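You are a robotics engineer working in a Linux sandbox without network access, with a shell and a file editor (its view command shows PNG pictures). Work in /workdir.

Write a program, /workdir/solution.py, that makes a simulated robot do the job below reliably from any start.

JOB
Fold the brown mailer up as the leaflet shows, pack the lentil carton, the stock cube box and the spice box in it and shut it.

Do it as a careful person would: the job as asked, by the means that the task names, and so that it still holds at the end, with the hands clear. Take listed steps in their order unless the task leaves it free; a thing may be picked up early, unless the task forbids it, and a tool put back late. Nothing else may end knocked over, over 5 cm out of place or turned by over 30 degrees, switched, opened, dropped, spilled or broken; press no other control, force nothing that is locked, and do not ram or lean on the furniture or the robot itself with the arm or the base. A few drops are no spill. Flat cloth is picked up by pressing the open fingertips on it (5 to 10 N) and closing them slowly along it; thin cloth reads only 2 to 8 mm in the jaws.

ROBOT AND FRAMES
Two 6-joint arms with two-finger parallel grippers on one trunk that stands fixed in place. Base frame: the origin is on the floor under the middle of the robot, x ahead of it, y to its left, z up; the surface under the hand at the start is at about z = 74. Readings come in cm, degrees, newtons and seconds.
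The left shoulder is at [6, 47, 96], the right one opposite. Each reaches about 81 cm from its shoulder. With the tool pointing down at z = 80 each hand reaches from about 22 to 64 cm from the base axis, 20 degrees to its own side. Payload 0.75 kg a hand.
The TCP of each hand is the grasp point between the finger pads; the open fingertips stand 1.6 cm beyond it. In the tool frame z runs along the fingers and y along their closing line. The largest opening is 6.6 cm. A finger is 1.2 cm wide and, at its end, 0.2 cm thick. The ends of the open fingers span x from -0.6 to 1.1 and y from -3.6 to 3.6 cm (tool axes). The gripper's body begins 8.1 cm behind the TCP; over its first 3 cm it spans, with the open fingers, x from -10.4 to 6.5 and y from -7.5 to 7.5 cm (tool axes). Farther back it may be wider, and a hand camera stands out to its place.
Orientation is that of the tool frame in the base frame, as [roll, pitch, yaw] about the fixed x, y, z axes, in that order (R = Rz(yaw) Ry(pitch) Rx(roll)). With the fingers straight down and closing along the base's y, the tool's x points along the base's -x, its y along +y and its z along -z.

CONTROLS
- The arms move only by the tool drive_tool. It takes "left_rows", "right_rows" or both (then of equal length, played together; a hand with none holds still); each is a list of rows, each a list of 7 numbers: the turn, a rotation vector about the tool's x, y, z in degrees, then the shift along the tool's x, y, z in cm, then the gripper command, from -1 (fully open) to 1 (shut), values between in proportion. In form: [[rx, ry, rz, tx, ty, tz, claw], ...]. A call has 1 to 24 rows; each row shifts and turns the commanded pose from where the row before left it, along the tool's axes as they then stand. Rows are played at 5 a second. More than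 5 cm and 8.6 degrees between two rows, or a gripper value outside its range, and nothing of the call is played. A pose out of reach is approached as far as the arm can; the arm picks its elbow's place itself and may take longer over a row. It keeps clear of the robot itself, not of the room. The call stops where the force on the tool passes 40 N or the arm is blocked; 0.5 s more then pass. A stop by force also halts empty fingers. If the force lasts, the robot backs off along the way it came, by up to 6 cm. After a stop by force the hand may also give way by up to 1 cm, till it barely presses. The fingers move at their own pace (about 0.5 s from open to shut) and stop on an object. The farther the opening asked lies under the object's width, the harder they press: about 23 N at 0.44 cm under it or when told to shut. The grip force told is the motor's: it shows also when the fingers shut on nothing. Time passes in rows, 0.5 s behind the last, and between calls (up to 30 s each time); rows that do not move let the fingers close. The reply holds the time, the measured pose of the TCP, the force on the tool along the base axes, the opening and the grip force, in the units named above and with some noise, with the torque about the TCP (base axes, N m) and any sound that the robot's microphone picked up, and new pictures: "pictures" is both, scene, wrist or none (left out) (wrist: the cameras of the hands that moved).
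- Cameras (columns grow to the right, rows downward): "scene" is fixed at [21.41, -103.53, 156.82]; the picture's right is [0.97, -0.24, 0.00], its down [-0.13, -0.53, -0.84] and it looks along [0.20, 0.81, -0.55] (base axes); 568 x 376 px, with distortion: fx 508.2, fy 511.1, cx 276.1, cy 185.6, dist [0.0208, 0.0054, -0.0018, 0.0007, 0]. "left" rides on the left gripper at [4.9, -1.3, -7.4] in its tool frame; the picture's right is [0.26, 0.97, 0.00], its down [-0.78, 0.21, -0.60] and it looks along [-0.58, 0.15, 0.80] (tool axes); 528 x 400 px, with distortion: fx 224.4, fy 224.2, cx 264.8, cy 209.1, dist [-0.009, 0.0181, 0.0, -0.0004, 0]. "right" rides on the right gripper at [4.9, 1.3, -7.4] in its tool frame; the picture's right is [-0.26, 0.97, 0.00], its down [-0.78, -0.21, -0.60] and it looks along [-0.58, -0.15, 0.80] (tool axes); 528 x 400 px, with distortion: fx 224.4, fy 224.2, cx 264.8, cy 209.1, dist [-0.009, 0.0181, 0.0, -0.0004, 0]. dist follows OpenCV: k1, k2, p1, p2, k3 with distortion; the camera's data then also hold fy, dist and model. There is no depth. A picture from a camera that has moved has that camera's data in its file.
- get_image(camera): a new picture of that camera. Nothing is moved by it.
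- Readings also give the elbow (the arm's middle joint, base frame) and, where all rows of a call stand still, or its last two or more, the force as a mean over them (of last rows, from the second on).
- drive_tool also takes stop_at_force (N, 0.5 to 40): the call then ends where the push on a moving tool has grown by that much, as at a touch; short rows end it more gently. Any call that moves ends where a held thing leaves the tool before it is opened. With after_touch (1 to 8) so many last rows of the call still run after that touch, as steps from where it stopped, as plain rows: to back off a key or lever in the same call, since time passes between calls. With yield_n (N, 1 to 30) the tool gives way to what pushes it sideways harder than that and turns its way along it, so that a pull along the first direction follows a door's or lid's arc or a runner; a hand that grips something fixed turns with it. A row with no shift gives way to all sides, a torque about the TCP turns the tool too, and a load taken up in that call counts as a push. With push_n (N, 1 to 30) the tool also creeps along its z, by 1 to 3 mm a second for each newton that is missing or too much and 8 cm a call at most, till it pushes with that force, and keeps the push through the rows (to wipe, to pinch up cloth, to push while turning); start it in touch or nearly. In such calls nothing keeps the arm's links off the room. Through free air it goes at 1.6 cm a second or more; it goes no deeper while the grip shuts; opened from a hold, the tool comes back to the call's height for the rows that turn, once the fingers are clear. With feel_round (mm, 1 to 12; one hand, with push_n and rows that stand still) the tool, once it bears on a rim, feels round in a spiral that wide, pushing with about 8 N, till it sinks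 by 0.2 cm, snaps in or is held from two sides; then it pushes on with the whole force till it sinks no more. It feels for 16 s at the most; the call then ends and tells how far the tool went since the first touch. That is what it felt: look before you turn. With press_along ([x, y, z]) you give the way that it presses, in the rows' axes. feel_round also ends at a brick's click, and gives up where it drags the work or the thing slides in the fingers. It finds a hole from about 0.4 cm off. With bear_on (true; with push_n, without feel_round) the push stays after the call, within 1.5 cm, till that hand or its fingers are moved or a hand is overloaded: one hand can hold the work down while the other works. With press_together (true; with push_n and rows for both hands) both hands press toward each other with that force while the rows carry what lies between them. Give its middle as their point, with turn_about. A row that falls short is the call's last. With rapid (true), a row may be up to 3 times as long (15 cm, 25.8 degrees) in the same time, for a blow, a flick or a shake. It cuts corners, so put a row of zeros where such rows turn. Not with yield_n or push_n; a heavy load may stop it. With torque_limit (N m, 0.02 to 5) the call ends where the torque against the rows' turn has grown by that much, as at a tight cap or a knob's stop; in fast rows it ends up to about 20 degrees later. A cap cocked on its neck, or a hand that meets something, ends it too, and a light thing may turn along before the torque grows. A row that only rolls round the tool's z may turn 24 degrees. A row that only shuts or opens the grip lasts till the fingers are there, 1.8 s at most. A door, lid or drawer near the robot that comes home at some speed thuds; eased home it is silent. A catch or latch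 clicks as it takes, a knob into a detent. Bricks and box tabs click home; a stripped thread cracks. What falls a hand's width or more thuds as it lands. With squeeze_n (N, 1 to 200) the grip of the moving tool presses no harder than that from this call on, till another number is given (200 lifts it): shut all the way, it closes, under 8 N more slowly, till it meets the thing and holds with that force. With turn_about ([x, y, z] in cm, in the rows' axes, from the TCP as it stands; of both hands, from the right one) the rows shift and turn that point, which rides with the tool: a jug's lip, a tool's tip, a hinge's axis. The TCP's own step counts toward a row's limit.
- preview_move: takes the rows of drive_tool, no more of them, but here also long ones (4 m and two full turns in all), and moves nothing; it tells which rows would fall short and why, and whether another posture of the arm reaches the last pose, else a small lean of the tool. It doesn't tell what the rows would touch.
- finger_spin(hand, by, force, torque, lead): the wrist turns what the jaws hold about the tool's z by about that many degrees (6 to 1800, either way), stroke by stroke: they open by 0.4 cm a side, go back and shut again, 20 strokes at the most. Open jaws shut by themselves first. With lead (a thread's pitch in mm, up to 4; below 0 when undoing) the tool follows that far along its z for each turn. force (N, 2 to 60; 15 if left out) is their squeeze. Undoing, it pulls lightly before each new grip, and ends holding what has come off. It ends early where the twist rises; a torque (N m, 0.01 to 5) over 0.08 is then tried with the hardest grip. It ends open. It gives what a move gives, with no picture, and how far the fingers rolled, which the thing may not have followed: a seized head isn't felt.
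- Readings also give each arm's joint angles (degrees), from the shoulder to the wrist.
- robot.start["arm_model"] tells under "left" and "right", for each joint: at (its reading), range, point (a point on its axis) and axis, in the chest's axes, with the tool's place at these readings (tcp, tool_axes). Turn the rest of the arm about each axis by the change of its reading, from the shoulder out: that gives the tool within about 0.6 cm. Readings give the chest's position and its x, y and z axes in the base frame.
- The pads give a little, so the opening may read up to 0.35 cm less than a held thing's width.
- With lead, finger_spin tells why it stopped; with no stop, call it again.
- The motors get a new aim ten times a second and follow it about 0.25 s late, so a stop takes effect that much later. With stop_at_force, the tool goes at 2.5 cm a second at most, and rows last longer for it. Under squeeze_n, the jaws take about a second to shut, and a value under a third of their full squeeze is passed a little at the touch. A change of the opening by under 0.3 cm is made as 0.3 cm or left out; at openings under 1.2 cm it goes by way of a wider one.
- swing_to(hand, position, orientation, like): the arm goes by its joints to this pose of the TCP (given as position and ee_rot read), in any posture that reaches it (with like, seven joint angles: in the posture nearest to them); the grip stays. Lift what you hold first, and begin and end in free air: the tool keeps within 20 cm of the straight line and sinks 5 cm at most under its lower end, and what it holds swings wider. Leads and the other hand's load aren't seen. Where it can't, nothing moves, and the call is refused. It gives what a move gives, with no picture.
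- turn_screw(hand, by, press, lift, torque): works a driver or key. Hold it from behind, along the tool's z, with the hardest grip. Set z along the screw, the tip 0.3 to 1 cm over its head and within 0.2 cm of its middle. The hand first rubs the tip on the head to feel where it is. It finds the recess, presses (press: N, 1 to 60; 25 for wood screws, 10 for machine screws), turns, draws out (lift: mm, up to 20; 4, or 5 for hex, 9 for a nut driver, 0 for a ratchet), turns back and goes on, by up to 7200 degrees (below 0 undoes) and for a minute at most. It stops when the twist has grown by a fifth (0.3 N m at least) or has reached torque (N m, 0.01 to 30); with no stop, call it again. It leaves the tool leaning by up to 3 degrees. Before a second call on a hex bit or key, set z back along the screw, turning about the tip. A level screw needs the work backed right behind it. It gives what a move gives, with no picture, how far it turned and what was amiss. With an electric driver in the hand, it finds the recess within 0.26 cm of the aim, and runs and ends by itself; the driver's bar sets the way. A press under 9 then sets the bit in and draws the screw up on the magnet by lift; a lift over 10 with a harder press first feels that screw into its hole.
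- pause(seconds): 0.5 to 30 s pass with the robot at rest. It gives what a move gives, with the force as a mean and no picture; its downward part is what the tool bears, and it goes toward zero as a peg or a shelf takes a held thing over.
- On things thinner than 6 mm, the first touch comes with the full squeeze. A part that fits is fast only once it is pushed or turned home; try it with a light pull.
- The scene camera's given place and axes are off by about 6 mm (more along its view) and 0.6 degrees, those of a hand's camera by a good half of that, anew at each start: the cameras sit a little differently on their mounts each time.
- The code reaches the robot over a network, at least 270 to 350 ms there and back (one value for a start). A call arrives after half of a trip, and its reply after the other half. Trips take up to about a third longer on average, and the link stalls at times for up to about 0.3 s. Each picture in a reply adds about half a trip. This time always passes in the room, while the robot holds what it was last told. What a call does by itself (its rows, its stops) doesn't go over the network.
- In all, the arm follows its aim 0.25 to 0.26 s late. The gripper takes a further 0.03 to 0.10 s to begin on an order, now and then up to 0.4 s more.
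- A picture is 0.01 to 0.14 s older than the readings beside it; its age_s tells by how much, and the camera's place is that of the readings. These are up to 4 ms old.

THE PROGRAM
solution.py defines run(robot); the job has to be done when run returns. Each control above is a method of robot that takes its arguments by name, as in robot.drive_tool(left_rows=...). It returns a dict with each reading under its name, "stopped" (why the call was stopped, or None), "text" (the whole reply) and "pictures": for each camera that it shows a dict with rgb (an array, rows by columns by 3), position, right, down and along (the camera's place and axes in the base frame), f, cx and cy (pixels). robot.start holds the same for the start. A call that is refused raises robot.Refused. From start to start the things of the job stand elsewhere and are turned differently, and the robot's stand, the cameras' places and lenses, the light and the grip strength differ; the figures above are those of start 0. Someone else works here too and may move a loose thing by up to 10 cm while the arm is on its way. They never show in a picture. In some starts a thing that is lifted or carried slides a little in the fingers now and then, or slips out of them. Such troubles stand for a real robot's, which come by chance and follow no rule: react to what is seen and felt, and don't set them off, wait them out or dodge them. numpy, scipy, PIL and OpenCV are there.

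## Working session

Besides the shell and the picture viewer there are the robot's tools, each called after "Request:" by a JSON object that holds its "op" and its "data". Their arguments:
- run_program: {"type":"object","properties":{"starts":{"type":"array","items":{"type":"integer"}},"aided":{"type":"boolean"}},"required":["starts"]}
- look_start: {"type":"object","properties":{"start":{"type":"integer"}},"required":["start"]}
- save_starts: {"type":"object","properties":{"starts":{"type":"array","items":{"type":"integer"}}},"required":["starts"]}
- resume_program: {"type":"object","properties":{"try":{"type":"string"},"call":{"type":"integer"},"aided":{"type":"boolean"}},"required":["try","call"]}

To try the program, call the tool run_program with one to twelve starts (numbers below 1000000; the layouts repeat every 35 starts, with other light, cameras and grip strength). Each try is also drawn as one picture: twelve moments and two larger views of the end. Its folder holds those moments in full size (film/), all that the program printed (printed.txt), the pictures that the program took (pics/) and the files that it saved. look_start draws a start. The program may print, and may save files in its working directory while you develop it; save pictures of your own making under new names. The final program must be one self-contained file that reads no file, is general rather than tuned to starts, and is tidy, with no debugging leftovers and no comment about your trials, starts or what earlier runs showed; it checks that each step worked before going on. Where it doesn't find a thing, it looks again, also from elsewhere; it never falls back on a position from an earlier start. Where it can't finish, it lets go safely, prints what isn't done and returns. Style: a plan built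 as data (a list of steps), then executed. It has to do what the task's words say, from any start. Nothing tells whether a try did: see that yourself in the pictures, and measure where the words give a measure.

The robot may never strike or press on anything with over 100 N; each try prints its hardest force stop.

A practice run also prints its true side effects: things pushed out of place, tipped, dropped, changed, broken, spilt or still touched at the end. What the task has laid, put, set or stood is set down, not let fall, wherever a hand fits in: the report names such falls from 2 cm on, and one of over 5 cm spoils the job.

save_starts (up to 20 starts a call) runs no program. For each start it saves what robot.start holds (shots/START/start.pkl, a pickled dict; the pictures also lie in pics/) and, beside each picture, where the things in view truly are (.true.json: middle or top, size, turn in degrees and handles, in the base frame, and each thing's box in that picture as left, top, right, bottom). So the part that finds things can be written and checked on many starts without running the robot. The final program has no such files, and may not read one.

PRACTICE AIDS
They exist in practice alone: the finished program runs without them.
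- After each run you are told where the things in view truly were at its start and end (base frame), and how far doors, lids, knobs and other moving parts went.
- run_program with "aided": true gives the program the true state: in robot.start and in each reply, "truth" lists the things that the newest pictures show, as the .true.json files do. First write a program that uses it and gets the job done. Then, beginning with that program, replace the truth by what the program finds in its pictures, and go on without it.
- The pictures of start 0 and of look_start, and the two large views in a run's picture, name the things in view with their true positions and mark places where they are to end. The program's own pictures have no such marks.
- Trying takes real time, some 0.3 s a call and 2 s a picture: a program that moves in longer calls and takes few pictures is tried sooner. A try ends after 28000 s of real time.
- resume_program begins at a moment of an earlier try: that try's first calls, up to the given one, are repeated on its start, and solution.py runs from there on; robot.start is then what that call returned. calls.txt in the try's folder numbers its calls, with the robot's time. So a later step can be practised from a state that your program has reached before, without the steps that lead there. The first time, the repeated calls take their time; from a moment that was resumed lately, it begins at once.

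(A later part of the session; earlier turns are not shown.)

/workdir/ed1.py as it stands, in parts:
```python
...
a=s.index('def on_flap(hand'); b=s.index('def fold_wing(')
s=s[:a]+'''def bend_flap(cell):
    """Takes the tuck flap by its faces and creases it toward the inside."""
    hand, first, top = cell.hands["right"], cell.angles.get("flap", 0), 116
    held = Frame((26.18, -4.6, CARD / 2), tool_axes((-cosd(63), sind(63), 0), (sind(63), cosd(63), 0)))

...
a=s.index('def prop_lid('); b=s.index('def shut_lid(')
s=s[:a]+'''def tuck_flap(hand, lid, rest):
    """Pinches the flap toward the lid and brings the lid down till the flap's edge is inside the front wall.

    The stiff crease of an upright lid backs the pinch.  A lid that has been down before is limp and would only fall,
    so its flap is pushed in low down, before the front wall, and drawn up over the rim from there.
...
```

View /workdir/runs/079_start1006/film.png

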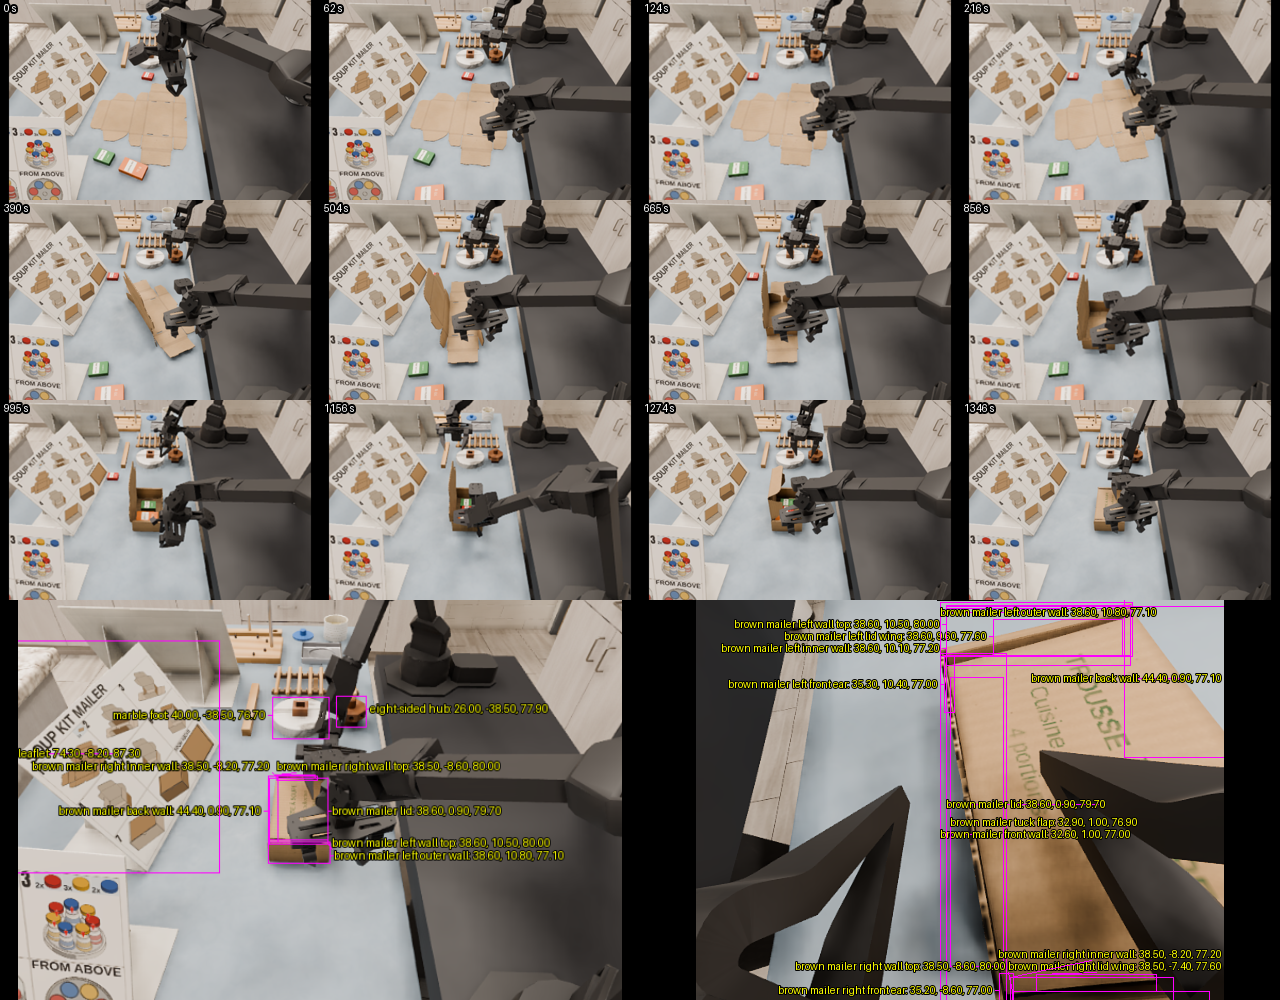

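```bash
cd /workdir && cat src/g_track.py; cat build.sh; ls runs/079_start1006 runs/079_start1006/pics | tail -20
```

```text
# ---------------------------------------------------------------- following the mailer as it is folded

RIMS = {name: np.concatenate([np.linspace([*a, CARD / 2], [*b, CARD / 2], 1 + int(np.hypot(*np.subtract(b, a)) / 3),
                                          endpoint=False) for a, b in zip(panel[3], np.roll(panel[3], -1, axis=0))])
        for name, panel in PANELS.items()}
RIM_ENDS = np.cumsum([len(rim) for rim in RIMS.values()])[:-1]


def mailer_rims(box, angles):
    frames = panel_frames(angles)
    return box.out(np.concatenate([frames[name].out(rim) for name, rim in RIMS.items()]))


def mailer_mask(picture, rims, shrink=1):
    """The pixels that the mailer covers, in the picture shrunk by that factor."""
    mask = np.zeros(picture.grey[::shrink, ::shrink].shape, np.uint8)
    for rim in np.split(np.round(16 / shrink * picture.project(rims)).astype(np.int32), RIM_ENDS):
        cv2.fillPoly(mask, [rim], 1, shift=4)
    return mask


def rough_fit(pictures, box, angles, doubts):
    """Climbs to the place and angles that cover most brown; very doubtful angles are tried over their whole range."""
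    names = list(doubts)
    spread = np.r_[2.0, 2.0, 6.0, [doubts[name] for name in names]]
    start = np.r_[0.0, 0.0, 0.0, [angles.get(name, 0.0) for name in names]]

    browns = [picture.brown[::2, ::2] * (2 * np.linalg.norm(picture.frame.p - box.p) / picture.focal[0]) ** 2
              for picture in pictures]

    def score(x):
        rims = mailer_rims(box.shifted(*x[:3]), {**angles, **dict(zip(names, x[3:]))})
        fit = sum(brown[mailer_mask(picture, rims, 2) > 0].sum() for picture, brown in zip(pictures, browns))
        return fit - 1.5 * np.minimum(((x - start) / spread) ** 2, 3).sum()

    best, x = score(start), start
    for scale in (2, 1, 1, 0.5, 0.25):
        for _ in range(5):
            before = best
            for index, step in enumerate(scale * np.r_[1.5, 1.5, 4, np.full(len(names), 6)]):
                values = [x[index] - step, x[index] + step]
                if spread[index] >= 25 and scale >= 1:
                    values = np.arange(-10, 111, 8)
                elif index >= 3 and scale > 1:
                    values = []
                for value in values:
                    trial = np.r_[x[:index], value, x[index + 1:]]
                    result = score(trial)
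                    if result > best:
                        best, x = result, trial
            if best < before + 2:
                break
    return box.shifted(*x[:3]), {**angles, **dict(zip(names, x[3:]))}


def fine_fit(pictures, box, angles, expected, doubts):
    """Fits the place and the angles to the edges against the background; also tells what share of them fits."""
    names = list(doubts)
    count = 3 + len(names)
    wobble = [[0.12] * 3 + [0.35] * 3 if picture.hand else [0.05] * 3 + [0.04] * 3 for picture in pictures]
    spread = np.concatenate([[1.0, 1.0, 3.0], [doubts[name] for name in names], *wobble])
    prior = np.zeros(len(spread))
    prior[3:count] = [expected.get(name, 0.0) for name in names]
    x = np.zeros(len(spread))
    x[3:count] = [angles.get(name, 0.0) for name in names]
    cameras = [picture.frame for picture in pictures]

    def unpack(x):
        return box.shifted(*x[:3]), {**angles, **dict(zip(names, x[3:count]))}, [
            camera.nudged(six) for camera, six in zip(cameras, x[count:].reshape(-1, 6))]

    def gaps(x):
        place, folds, frames = unpack(x)
        panels, result = panel_frames(folds), []
        for picture, frame, (owners, flat, seen, normal, _) in zip(pictures, frames, edges):
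            points = flat.copy()
            for name in set(owners):
                points[owners == name] = panels[name].out(flat[owners == name])
            result.append(((picture.project(place.out(points), frame) - seen) * normal).sum(axis=1))
        return np.concatenate(result)

    for reach in (4.0, 2.5, 2.0):
        place, folds, frames = unpack(x)
        edges, scale = [], []
        for picture, frame in zip(pictures, frames):
            size = 3 if picture.hand else 1
            edges.append(measure_skyline(picture, place, folds, reach * size, frame))
            scale += [0.3 * reach * size] * len(edges[-1][0])
        scale = np.array(scale)
        for _ in range(2):
            weight = 1 / (scale * (1 + (gaps(x) / scale) ** 2))
            x, _ = least_squares(lambda x: np.r_[gaps(x) * weight, (x - prior) / spread], x, 1)
    place, folds, _ = unpack(x)
    return place, folds, (abs(gaps(x)) < scale).sum() / max(80, sum(edge[4] for edge in edges))


READY = [((-7, -21, 15), (75, 10, 0)), ((-3, -25, 11), (95, 30, 0)), ((-8, -13, 21), (30, 0, 0))]


def make_ready(hand, number=0):
    """Takes a hand that is in free air to where its camera sees the mailer."""
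    centre = on_table(np.clip(hand.cell.box.p[0], 32, 42), np.clip(hand.cell.box.p[1], -4, 8), 0)
    goal = hand.at(*READY[number], WIDEST, frame=centre)
    hand.swing(goal)
    if hand.arm.opening < WIDEST:
        hand.go(goal)


def look(cell, expected=None, extra=()):
    """Finds the mailer's place and folds anew; the folds in `expected` have just been worked on."""
    angles = {**cell.angles, **(expected or {})}
    doubts = {name: 30 if name in (expected or {}) else 4 for name in angles if name not in cell.locked}
    for number in range(len(READY)):
        for hand in cell.hands.values():
            make_ready(hand, number)
        pictures = [*map(cell.picture, ("scene", *HANDS)), *extra]
        for x, y in ((0, 0), (7, 0), (-7, 0), (0, 7), (0, -7)):
            box, folds = rough_fit(pictures, cell.box.shifted(x, y, 0), angles, doubts)
            box, folds, share = fine_fit(pictures, box, folds, angles, doubts)
            if share > 0.5:
                cell.box, cell.angles = box, folds
                return
    raise Failed("the mailer cannot be made out")
#!/bin/bash
# build.sh [final | [state.pkl]] ; exp.py holds dev settings
cd /workdir
if [ "$1" = final ]; then cat src/[a-z]_*.py > solution.py; else
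cat src/[a-z]_*.py src/dev.py exp.py > solution.py
if [ -n "$1" ]; then python3 -c "
import base64,zlib
print();print('STATE=',base64.b64encode(zlib.compress(open('$1','rb').read())))" >> solution.py; fi; fi
python3 -c "import ast;ast.parse(open('solution.py').read())"
659_right.json
659_right.png
673_scene.json
673_scene.png
674_left.json
674_left.png
675_right.json
675_right.png
684_scene.json
684_scene.png
685_left.json
685_left.png
686_right.json
686_right.png
703_scene.json
703_scene.png
704_left.json
704_left.png
705_right.json
705_right.png
```

```bash
cd /workdir && cat src/dev.py; cat exp.py; grep -n "go(\*\[" solution.py; grep -n "go(\*" solution.py | wc -l
```

```text
# ================= dev harness
import pickle, traceback, base64, zlib, io
np.set_printoptions(linewidth=200, suppress=True, precision=1)
LOG = []; LINES = []; STATE = None; FIRST = 0; LAST = 99; HOOK = None; PRECHECK = ()
LONG = {'front wall':'front','back wall':'back','lid':'lid','tuck flap':'flap'}; SHORT = {'front':'F','back':'B','lid':'lid','flap':'flap'}
for _h in HANDS:
    for _a,_b,_c in (('front ear','fe','front ear'),('back ear','be','back ear'),('outer wall','o','outer'),('wall top','t','top'),('inner wall','i','inner'),('lid wing','w','wing')):
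        SHORT[_h+' '+_c]=_h[0].upper()+_b; LONG[_h+' '+_a]=_h+' '+_c
def note(*a): LINES.append(' '.join(map(str,a)))
class Counted:
    def __init__(s,robot,n): s.r,s.n,s.start,s.Refused,s.T,s.tag=robot,n,robot.start,robot.Refused,{},''
    def __getattr__(s,k):
        f=getattr(s.r,k)
        def g(**a):
            try: r=f(**a)
            except s.Refused as e: s.n+=1; note('    refused',k,str(e)[:150]); raise
            s.n+=1; i=r['text'].find('heard:')
            if i>=0: note('    #',s.n,r['text'][i:i+60].split('\n')[0])
            if r.get('stopped'): note('    #',s.n,'STOP',r['stopped'][:62],[f.name+':'+str(f.lineno) for f in traceback.extract_stack()[-7:-1] if f.name not in('go','move','play','both','counted')][-1:])
            s.T.update(truth_of(r)); s.last=r
            return r
        return g
def truth_of(reply): return {t['name']:t for t in reply.get('truth',[])}
def true_box(T):
    m=T.get('brown mailer')
    if not m: return None
    ys=[m['yaw']+90]
    for k,off in (('front wall',-90),('back wall',90),('left outer wall',0),('right outer wall',180)):
        t=T.get('brown mailer '+k)
        if t and 'axis' in t: ys.append((np.degrees(np.arctan2(t['axis'][1],t['axis'][0]))+off-ys[0]+180)%360-180+ys[0])
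    return on_table(*m['centre'][:2],np.mean(ys))
def true_angles(T): return {v:T['brown mailer '+k]['now'] for k,v in LONG.items() if 'brown mailer '+k in T}
_picture=Cell.picture
def picture(cell,camera):
    pic=_picture(cell,camera); r=cell.robot.last; d=dict(r['pictures'][camera])
    d['rgb']=cv2.imencode('.png',np.asarray(d['rgb'],np.uint8))[1]
    LOG.append(dict(n=cell.robot.n,tag=cell.robot.tag,by=traceback.extract_stack()[-2].name,cam=camera,data=d,frame=(pic.frame.p,pic.frame.R),box=cell.box and (cell.box.p,cell.box.R),truth=truth_of(r),angles=dict(cell.angles),
        gauge=(cell.gauge.p,cell.gauge.R) if hasattr(cell,'gauge') else None,tips={h:(a.tip.p,a.tip.R,a.width) for h,a in cell.arms.items()}))
    return pic
Cell.picture=picture
_look,_fine,_fit_good,_calibrate=look,fine_fit,fit_good,calibrate
SHARES=[]
def fine_fit(*a):
    r=_fine(*a); SHARES.append(round(float(r[2]),2)); return r
def look(cell,expected=None,extra=()):
    cell.robot.T={}; SHARES.clear(); n=len(LOG)-len(extra)
    try: return _look(cell,expected,extra)
    finally:
        for l in LOG[n:]: l['expected']=expected or {}; l['result']=(cell.box.p,cell.box.R,dict(cell.angles))
        T=cell.robot.T; b=true_box(T); A=true_angles(T); s=f'  look {cell.box.p[:2]} {cell.box.yaw:.1f} q{SHARES}'
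        if b is not None:
            if not hasattr(cell,'gauge') or cell.robot.tag.startswith('0'): cell.gauge=cell.box@b.inverse(); s+=f' gauge {cell.gauge.out(b.p)[:2]-b.p[:2]} {cell.gauge.yaw:.1f}'
            e=(cell.gauge@b).inverse()@cell.box; s+=f' err {e.p[:2]} {e.yaw:.1f}'+(f" TILT {T['brown mailer']['tilt']}" if T['brown mailer']['tilt'] else '')
        for n in SHORT:
            est=cell.angles.get(n,0)
            if n in (expected or {}) or abs(A.get(n,est)-est)>5: s+=f" {SHORT[n]}={est:.0f}"+(f"/{A[n]:.0f}" if n in A else '')
        note(s)
def fit_good(cell,picture,good,guess):
    p,share=_fit_good(cell,picture,good,guess); t=LOG[-1]['truth'].get(good.name); s=f'  {good.name[:5]} {(picture.hand or "scene")[0]} {p.p[:2]} {p.yaw:.0f} s{share:.2f}'
    if p.p[2]>TABLE+0.1: q=cell.box.inverse()@p; s+=f' in {q.p[:2]} {q.yaw:.0f}'
    if t and hasattr(cell,'gauge'): e=(cell.gauge@on_table(*t['centre'][:2],t['yaw']+90)).inverse()@p; s+=f" err {e.p[:2]} {(e.yaw+90)%180-90:.0f}"+(f" TILT {t['tilt']} z{t['centre'][2]}" if t['tilt'] else '')
    note(s); return p,share
def show(cell,tag,cams=('scene',)):
    cell.robot.T={}; old,cell.robot.tag=cell.robot.tag,tag
    for c in cams: cell.picture(c)
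    T=cell.robot.T; b=true_box(T); cell.robot.tag=old
    note(f'   [{tag}]',*((f'{(cell.box.inverse()@cell.gauge@b).p[:2]} {(cell.box.inverse()@cell.gauge@b).yaw:.1f} t{T["brown mailer"]["tilt"]}',) if b is not None else ()),*[f'{SHORT[n]}={a:.0f}' for n,a in true_angles(T).items() if abs(a-cell.angles.get(n,0))>3],
      '|',*[f"{h[0]} {cell.box.into(a.tip.p)} e{cell.box.R.T@(a.tip.p-cell.planned_tip(h).p)} w{a.width} F{a.force.round(0)}" for h,a in cell.arms.items() if a.tip.p[2]<86 or h in cams])
def checkpoint(cell,name):
    d={k:v for k,v in cell.__dict__.items() if k not in('robot','reply','hands','goods','inside')}; d['goods']={g.name:p for g,p in cell.goods.items()}
    class P(pickle.Pickler):
        def persistent_id(s,o):
            if isinstance(o,(Frame,Arm)): return (type(o).__name__,o.__dict__)
    with open(f'state_{name}.pkl','wb') as f: P(f).dump((cell.robot.n,name,d))
def restore(robot,blob):
    global FIRST
    class U(pickle.Unpickler):
        def persistent_load(s,p):
            o=object.__new__(globals()[p[0]]); o.__dict__.update(p[1]); return o
    n,FIRST,d=U(io.BytesIO(zlib.decompress(base64.b64decode(blob)))).load()
    cell=object.__new__(Cell); cell.locked=set(); cell.felt=set(); cell.inside=[]; cell.__dict__.update(d); cell.robot=Counted(robot,n); cell.reply=robot.start; cell.take(robot.start)
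    cell.hands={h:Hand(cell,h) for h in HANDS}; cell.goods={g:d['goods'][g.name] for g in GOODS if g.name in d['goods']}
    return cell
_look_inside=look_inside
def look_inside(cell,goods):
    cell.robot.T={}; SHARES.clear()
    n=len(LINES)
    try: return _look_inside(cell,goods)
    finally:
        b=true_box(cell.robot.T); LOG[-1]['result']=(cell.box.p,cell.box.R,dict(cell.angles)); s=''
        fits=[l for l in LINES[n:] if re.match(r'  \w{5} r ',l)]; LINES[n:]=[l for l in LINES[n:] if l not in fits]+[max(fits[i:i+3],key=lambda l:float(re.search(r' s(\S+)',l[8:])[1])) for i in range(0,len(fits),3)]
        if b is not None: e=(cell.gauge@b).inverse()@cell.box; s=f'err {e.p[:2]} {e.yaw:.1f}'
        note(f'  inside q{SHARES} {s}',*[f'{g.name[:2]} {corners_in_box(cell,g)[:,1].min():.1f}..{corners_in_box(cell,g)[:,1].max():.1f}' for g in goods])
_back_off=back_off
def back_off(cell):
    import sys; note('  FAILED:',str(sys.exc_info()[1])[:100]); show(cell,'fail',('scene',*HANDS)); _back_off(cell)
_move=Cell.move; TRACE=set()
MOVES=[]
def move(cell,**k):
    hs=[h for h in HANDS if h in k]
    if 'split' in TRACE and len(hs)==1 and len(k[hs[0]])>1 and any(f.name in TRACE for f in traceback.extract_stack()):
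        for g in k[hs[0]]: move(cell,**{**k,hs[0]:[g]})
        return
    try: _move(cell,**k)
    finally:
        if cell.box is not None: MOVES.append(f"#{cell.robot.n} "+' '.join(f'{f.name}:{f.lineno}' for f in [f for f in traceback.extract_stack() if f.name not in('go','move','both')][-1:])+' '+' '.join(f"{h[0]} {cell.box.into(a.tip.p)} e{cell.box.R.T@(a.tip.p-cell.planned_tip(h).p)} r{np.linalg.norm(rotvec(a.tip.R.T@cell.planned_tip(h).R)):.0f} w{a.width} F{(cell.box.R.T@a.force).round(0)}" for h,a in cell.arms.items() if h in k or a.push.any()))
    f=[f for f in traceback.extract_stack() if f.name in TRACE]
    if f: show(cell,f'{f[-1].name[:4]}{f[-1].lineno}',('scene',*[h for h in HANDS if h in k and 'cams' in TRACE]))
Cell.move=move
def run(robot):
    cell=restore(robot,STATE) if STATE else Cell(Counted(robot,0)); result='done'
    try:
        if HOOK: HOOK(cell)
        for number,step in enumerate(PLAN):
            if not FIRST<=number<=LAST: continue
            checkpoint(cell,number); cell.robot.tag=f'{number}'; note(f'{number} {step.words} #{cell.robot.n}')
            if number in PRECHECK:
                keep=cell.box,dict(cell.angles); n=len(LINES); ok=step.check(cell); cell.box,cell.angles=keep; LINES[n:]=['  PRE %s '%ok+l for l in LINES[n:]]
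            def counted(cell,*a,f=step.action): note('  try'); return f(cell,*a)
            places=step.action in (drag_blank,slide_box); placing=[p for p in PLAN[:number] if p.action in (drag_blank,slide_box)]
            trouble=carry_out(cell,step._replace(action=counted),placing[-1] if placing and not places else None)
            if trouble: result=f'FAILED at {number} {step.words}: {trouble}'; break
        else: checkpoint(cell,LAST+1); note(f'end #{cell.robot.n}')
    except Exception: result='CRASH '+traceback.format_exc()[-900:]
    print(result); note(result)
    pickle.dump(LOG,open('log.pkl','wb')); open('moves.txt','w').write('\n'.join(MOVES)+'\n'); open('dev.txt','w').write('\n'.join(LINES)+'\n')
TRACE={'tuck_flap','shut_lid'}
_show=show
def show(cell,tag,cams=()): _show(cell,tag,('scene',*[c for c in cams if c!='scene' and tag=='fail']))
1498:    hand.go(*[swung(angle, top, pace=1.5) for angle in np.linspace(top, 85, 8)[1:]], swung(85)._replace(push=0 * Z))
1519:            hand.go(*[behind(angle, pace=1.5) for angle in np.linspace(top, 60, 5)],
1593:    hand.go(*[astride(*spot) for spot in ((-7.3, 5.1, 46), (-7, 4.8, 40), (-6.5, 4.4, 30), (-6, 3.9, 20),
1596:    hand.go(*[astride(*spot) for spot in ((-5.8, 2.1), (-6.1, 1.5), (-6.5, 1.1), (-6.9, 1), (-7.3, 1), (-7.7, 1.2),
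1656:    hand.go(*[on_flap(min(angle / 3, 3), angle, pace=1.5, push=1.2 * X) for angle in np.linspace(first, top, 9)[1:]])
1662:    hand.go(*[on_flap(2, angle, pace=1.5) for angle in np.linspace(top, 62, 5)[1:]])
1692:    hand.go(*[behind(angle, load=max(0, (angle - 95) / (top - 95)), pace=1.5) for angle in np.linspace(top, 80, 5)],
1726:        hand.go(*[pinch(angle, rest, 3.3, 2, pace=0.9) for angle in (*np.arange(lid, 66, 9), 71)])
1727:        hand.go(*[pinch(angle, flap, 3.3, gap=0.3, push=(min(3, 0.09 * (flap - rest)), 0), pace=0.5)
1733:        hand.go(*[pinch(angle, np.interp(angle, (5, 25), (116, tight)), push=(3.5, 1.35), pace=0.9)
1736:        hand.go(*[pinch(angle, flap, push=(push, 1.8), pace=0.5)
1763:    hand.go(*[on_lid(angle, force=2) for angle in (80, 87) if angle > lid])
30
```

```bash
cd /workdir && for r in 074 075 076 077 078; do for d in runs/${r}_*; do echo -n "$d: "; sed -n '/^29 shut/,$p' $d/dev.txt 2>/dev/null | grep look | sed 's/.*q\[/q[/' | tr '\n' '|' | cut -c1-170; echo; done; done
```

```text
runs/074_start19: 
runs/075_start100: q[0.29, 0.16, 0.75] err [0. 0.] 0.3 lid=3/2 flap=-2/60 Lw=74/93 Rt=90/82 Ri=90/97|q[0.61] err [0.  0.1] 0.0 lid=12/2 flap=11/60 Lw=74/93 Rt=90/82 Ri=90/97 Rw=106/98|q[0.6

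runs/075_start101: q[0.78] err [-0.   0.1] -0.4 lid=4/2 flap=59/62 Rt=90/82 Ri=90/97 Rw=67/97|q[0.81] err [-0.   0.1] -0.2 Rt=90/82 Ri=90/97 Rw=68/97|q[0.82] err [-0.   0.1] -0.2 Rt=90/82 R

runs/075_start102: q[0.21, 0.23, 0.72] err [0.1 0.2] 1.1 lid=3/2 flap=59/60 Rt=90/83 Rw=60/94|q[0.65] err [0.1 0.1] 0.5 Rt=90/83 Ri=90/96 Rw=60/94|q[0.7] err [0.  0.1] 1.0 Rt=90/83 Ri=90/96

runs/075_start103: q[0.11, 0.65] err [0.1 0. ] 0.2 lid=6/3 flap=90/60 Lt=90/82 Li=90/97 Rt=90/84 Ri=90/96 Rw=61/96|q[0.69] err [0.1 0.1] 0.2 flap=90/60 Lt=90/82 Rt=90/84 Ri=90/96 Rw=63/96|q

runs/075_start104: q[0.06, 0.11, 0.76] err [-0.   0.1] -0.2 lid=3/2 flap=60/61 Lt=90/82 Li=90/97 Rt=90/83|q[0.77] err [0.  0.1] -0.4 Lt=90/82 Li=90/97 Rt=90/83 Ri=90/97|q[0.79] err [0.1 0.1

runs/075_start105: q[0.77] err [ 0. -0.] -0.1 lid=4/2 flap=57/60 Rt=90/81 Ri=90/98 Rw=101/96|q[0.83] err [ 0. -0.] -0.0 Rt=90/81 Ri=90/98|q[0.84] err [ 0. -0.] -0.1 Rt=90/81 Ri=90/98|q[0.84

runs/075_start106: 
runs/075_start107: q[0.83] err [-0.1  0. ] 0.1 lid=55/54 flap=51/51 Rt=90/83 Ri=90/96|q[0.88] err [ 0.  -0.1] -0.0 lid=55/53 flap=52/53 Rt=90/83 Ri=90/96|q[0.85] err [ 0.1 -0.1] -0.1 Rt=90/

runs/075_start108: q[0.82] err [ 0.  -0.1] -0.3 lid=99/91 flap=90/89 Lw=76/93 Rt=90/81 Ri=90/99|

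runs/075_start109: q[0.9] err [-0.2  0. ] -0.1 lid=122/90 flap=100/89 Lt=90/83 Li=90/97 Rt=90/81 Ri=90/98 Rw=99/93|

runs/075_start110: q[0.86] err [-0. -0.] -0.3 lid=86/91 flap=88/88|

runs/075_start111: q[0.9] err [0.1 0.1] 0.0 lid=92/92 flap=90/88 Rt=90/84 Ri=90/96 Rw=69/96|

runs/076_start106: q[0.92] err [-0.  -0.1] -0.3 lid=93/91 flap=84/89 Lt=90/83 Li=90/97 Rt=90/83 Ri=90/96 Rw=103/96|

runs/076_start107: q[0.89] err [0.1 0. ] 0.1 lid=115/91 flap=94/88 Rt=90/84 Ri=90/96|

runs/076_start112: q[0.85] err [-0. -0.] -0.4 lid=55/54 flap=49/50 Lt=90/81 Li=90/98 Rt=90/82 Ri=90/97|q[0.87] err [-0.1 -0. ] -0.0 lid=55/54 flap=63/64 Lt=90/82 Li=90/97 Rt=90/82 Ri=90/97|

runs/076_start113: q[0.91] err [ 0. -0.] 0.2 lid=86/91 flap=88/88 Rt=90/82 Ri=90/97|

runs/076_start114: q[0.82] err [-0.1 -0.1] -0.4 lid=55/54 flap=50/51 Lw=99/92 Rt=90/80 Ri=90/99 Rw=102/97|q[0.83] err [-0.1 -0. ] -0.1 lid=106/92 flap=90/88 Lw=99/92 Rt=90/80 Ri=90/99 Rw=10

runs/076_start115: q[0.89] err [-0.1  0. ] 0.0 lid=55/54 flap=51/52 Lt=90/82 Li=90/97 Lw=100/94 Rt=90/84 Rw=62/95|q[0.91] err [-0.1  0.1] 0.3 lid=89/92 flap=90/88 Lt=90/83 Li=90/97 Lw=100/9

runs/076_start116: q[0.88] err [-0.1  0.1] -0.1 lid=98/91 flap=90/89 Rt=90/82 Ri=90/97|

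runs/076_start117: q[0.85] err [-0.1 -0.1] 0.0 lid=55/54 flap=48/51 Lw=75/93 Rt=90/80 Ri=90/99 Rw=60/98|q[0.81] err [-0.1 -0.1] 0.0 lid=86/91 flap=88/88 Lw=75/93 Rt=90/80 Ri=90/99 Rw=57/96|

runs/076_start118: q[0.87] err [-0.1  0. ] 0.0 lid=86/91 flap=86/88 Rt=90/82 Ri=90/97 Rw=101/96|

runs/076_start119: q[0.94] err [-0. -0.] -0.2 lid=92/91 flap=84/89 Rt=90/83 Ri=90/96 Rw=66/95|

runs/076_start120: q[0.84] err [-0.1  0.1] 0.1 lid=56/54 flap=47/51 Rt=90/82 Ri=90/97|q[0.87] err [-0. -0.] -0.1 lid=106/92 flap=90/88 Rt=90/82 Ri=90/97 Rw=102/97|

runs/076_start121: q[0.83] err [-0.1 -0. ] 0.1 lid=55/54 flap=50/52 Lw=79/95 Rt=90/81 Ri=90/98 Rw=60/98|q[0.86] err [ 0.1 -0.1] 0.4 lid=86/91 flap=87/89 Lw=79/95 Rt=90/81 Ri=90/98 Rw=58/97|

runs/077_start122: q[0.86] err [-0.   0.1] 0.2 lid=87/91 flap=88/89 Rt=90/84 Ri=90/95|

runs/077_start123: q[0.93] err [-0.  0.] 0.6 lid=92/91 flap=85/89 Lt=90/81 Li=90/98 Lw=99/94 Rt=90/82 Ri=90/97 Rw=67/95|

runs/077_start124: q[0.85] err [-0.   0.1] -0.1 lid=101/91 flap=90/88 Rt=90/82 Ri=90/97 Rw=93/100|

runs/077_start125: q[0.87] err [-0.  0.] -0.0 lid=54/53 flap=68/69 Lt=90/82 Li=90/97 Rt=90/82 Ri=90/97 Rw=66/95|q[0.89] err [0.1 0.1] 0.2 lid=87/90 flap=87/89 Lt=90/82 Li=90/97 Rt=90/82 Ri=

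runs/077_start126: q[0.86] err [-0.  -0.1] 0.3 lid=91/91 flap=85/89 Rt=90/83 Ri=90/96 Rw=66/96|

runs/077_start127: 
runs/077_start128: q[0.9] err [-0.   0.1] -0.4 lid=94/91 flap=83/89 Lt=90/84 Li=90/95 Lw=98/92 Rt=90/81 Ri=90/98 Rw=59/94|

runs/077_start129: q[0.77] err [ 0.1 -0. ] -0.0 lid=55/54 flap=60/62 Rt=90/83 Ri=90/96|q[0.79] err [0.2 0. ] -0.3 lid=102/92 flap=90/88 Rt=90/83 Ri=90/96|

runs/077_start130: q[0.83] err [ 0.1 -0.1] 0.0 lid=92/91 flap=85/89 Rt=90/83 Ri=90/96 Rw=62/96|

runs/077_start131: q[0.9] err [-0.   0.1] -0.4 lid=93/91 flap=84/89 Lt=90/81 Li=90/98 Rt=90/83 Ri=90/96 Rw=68/95|

runs/077_start132: q[0.93] err [-0.  -0.1] -0.2 lid=93/91 flap=84/89 Lw=68/95 Rt=90/83 Ri=90/96 Rw=102/96|

runs/077_start133: q[0.79] err [-0. -0.] -0.0 lid=111/91 flap=90/88 Lt=90/84 Li=90/95 Rt=90/81 Ri=90/98 Rw=102/96|

runs/078_start127: q[0.84] err [ 0.  -0.1] 0.3 lid=86/91 flap=88/89 Li=90/85 Rt=90/82 Ri=90/97 Rw=56/91|

runs/078_start134: q[0.84] err [ 0. -0.] 0.0 lid=111/91 flap=90/88 Lt=90/81 Li=90/98 Rt=90/83 Ri=90/97 Rw=90/98|

runs/078_start135: q[0.89] err [-0.1  0.1] 0.2 lid=94/91 flap=83/88 Rw=89/96|

runs/078_start136: q[0.87] err [-0.1 -0. ] 0.3 lid=86/91 flap=89/88 Rt=90/83 Ri=90/96|

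runs/078_start137: q[0.82] err [ 0. -0.] -0.3 lid=121/91 flap=91/89 Lt=90/82 Li=90/98 Rt=90/81 Ri=90/98|

runs/078_start138: q[0.88] err [-0.   0.1] -0.1 lid=91/91 flap=90/89 Lt=90/82 Li=90/98 Rt=90/84 Ri=90/96 Rw=66/96|

runs/078_start139: q[0.86] err [-0.  0.] -0.4 lid=86/91 flap=89/89 Lt=90/84 Li=90/95 Rt=90/82 Ri=90/97 Rw=101/96|

runs/078_start140: q[0.82] err [-0.1 -0. ] -0.0 lid=93/91 flap=90/89 Lt=90/82 Li=90/97 Rt=90/83 Ri=90/96 Rw=61/95|

runs/078_start141: q[0.83] err [-0. -0.] -0.3 lid=94/91 flap=83/89 Lw=89/94 Rt=90/84 Ri=90/95 Rw=66/95|

runs/078_start142: q[0.83] err [ 0.  -0.1] 0.2 lid=94/91 flap=90/89 Rt=90/83 Ri=90/96 Rw=68/96|

runs/078_start143: q[0.85] err [0.  0.1] 0.0 lid=86/91 flap=88/89 Lt=90/82 Li=90/97 Rt=90/82 Ri=90/97|

runs/078_start144: q[0.89] err [-0.1 -0.2] 0.3 lid=87/91 flap=86/88 Rt=90/83 Ri=90/96 Rw=96/91|
```

```bash
cd /workdir && python3 -c "
from PIL import Image
ims=[Image.open(f'runs/079_start1006/pics/{n}.png') for n in ('703_scene','704_left','705_right')]
W=sum(i.width for i in ims); o=Image.new('RGB',(W,400)); x=0
for i in ims: o.paste(i,(x,0)); x+=i.width
o.save('v/a.png')"
```

```text
(no output)
```

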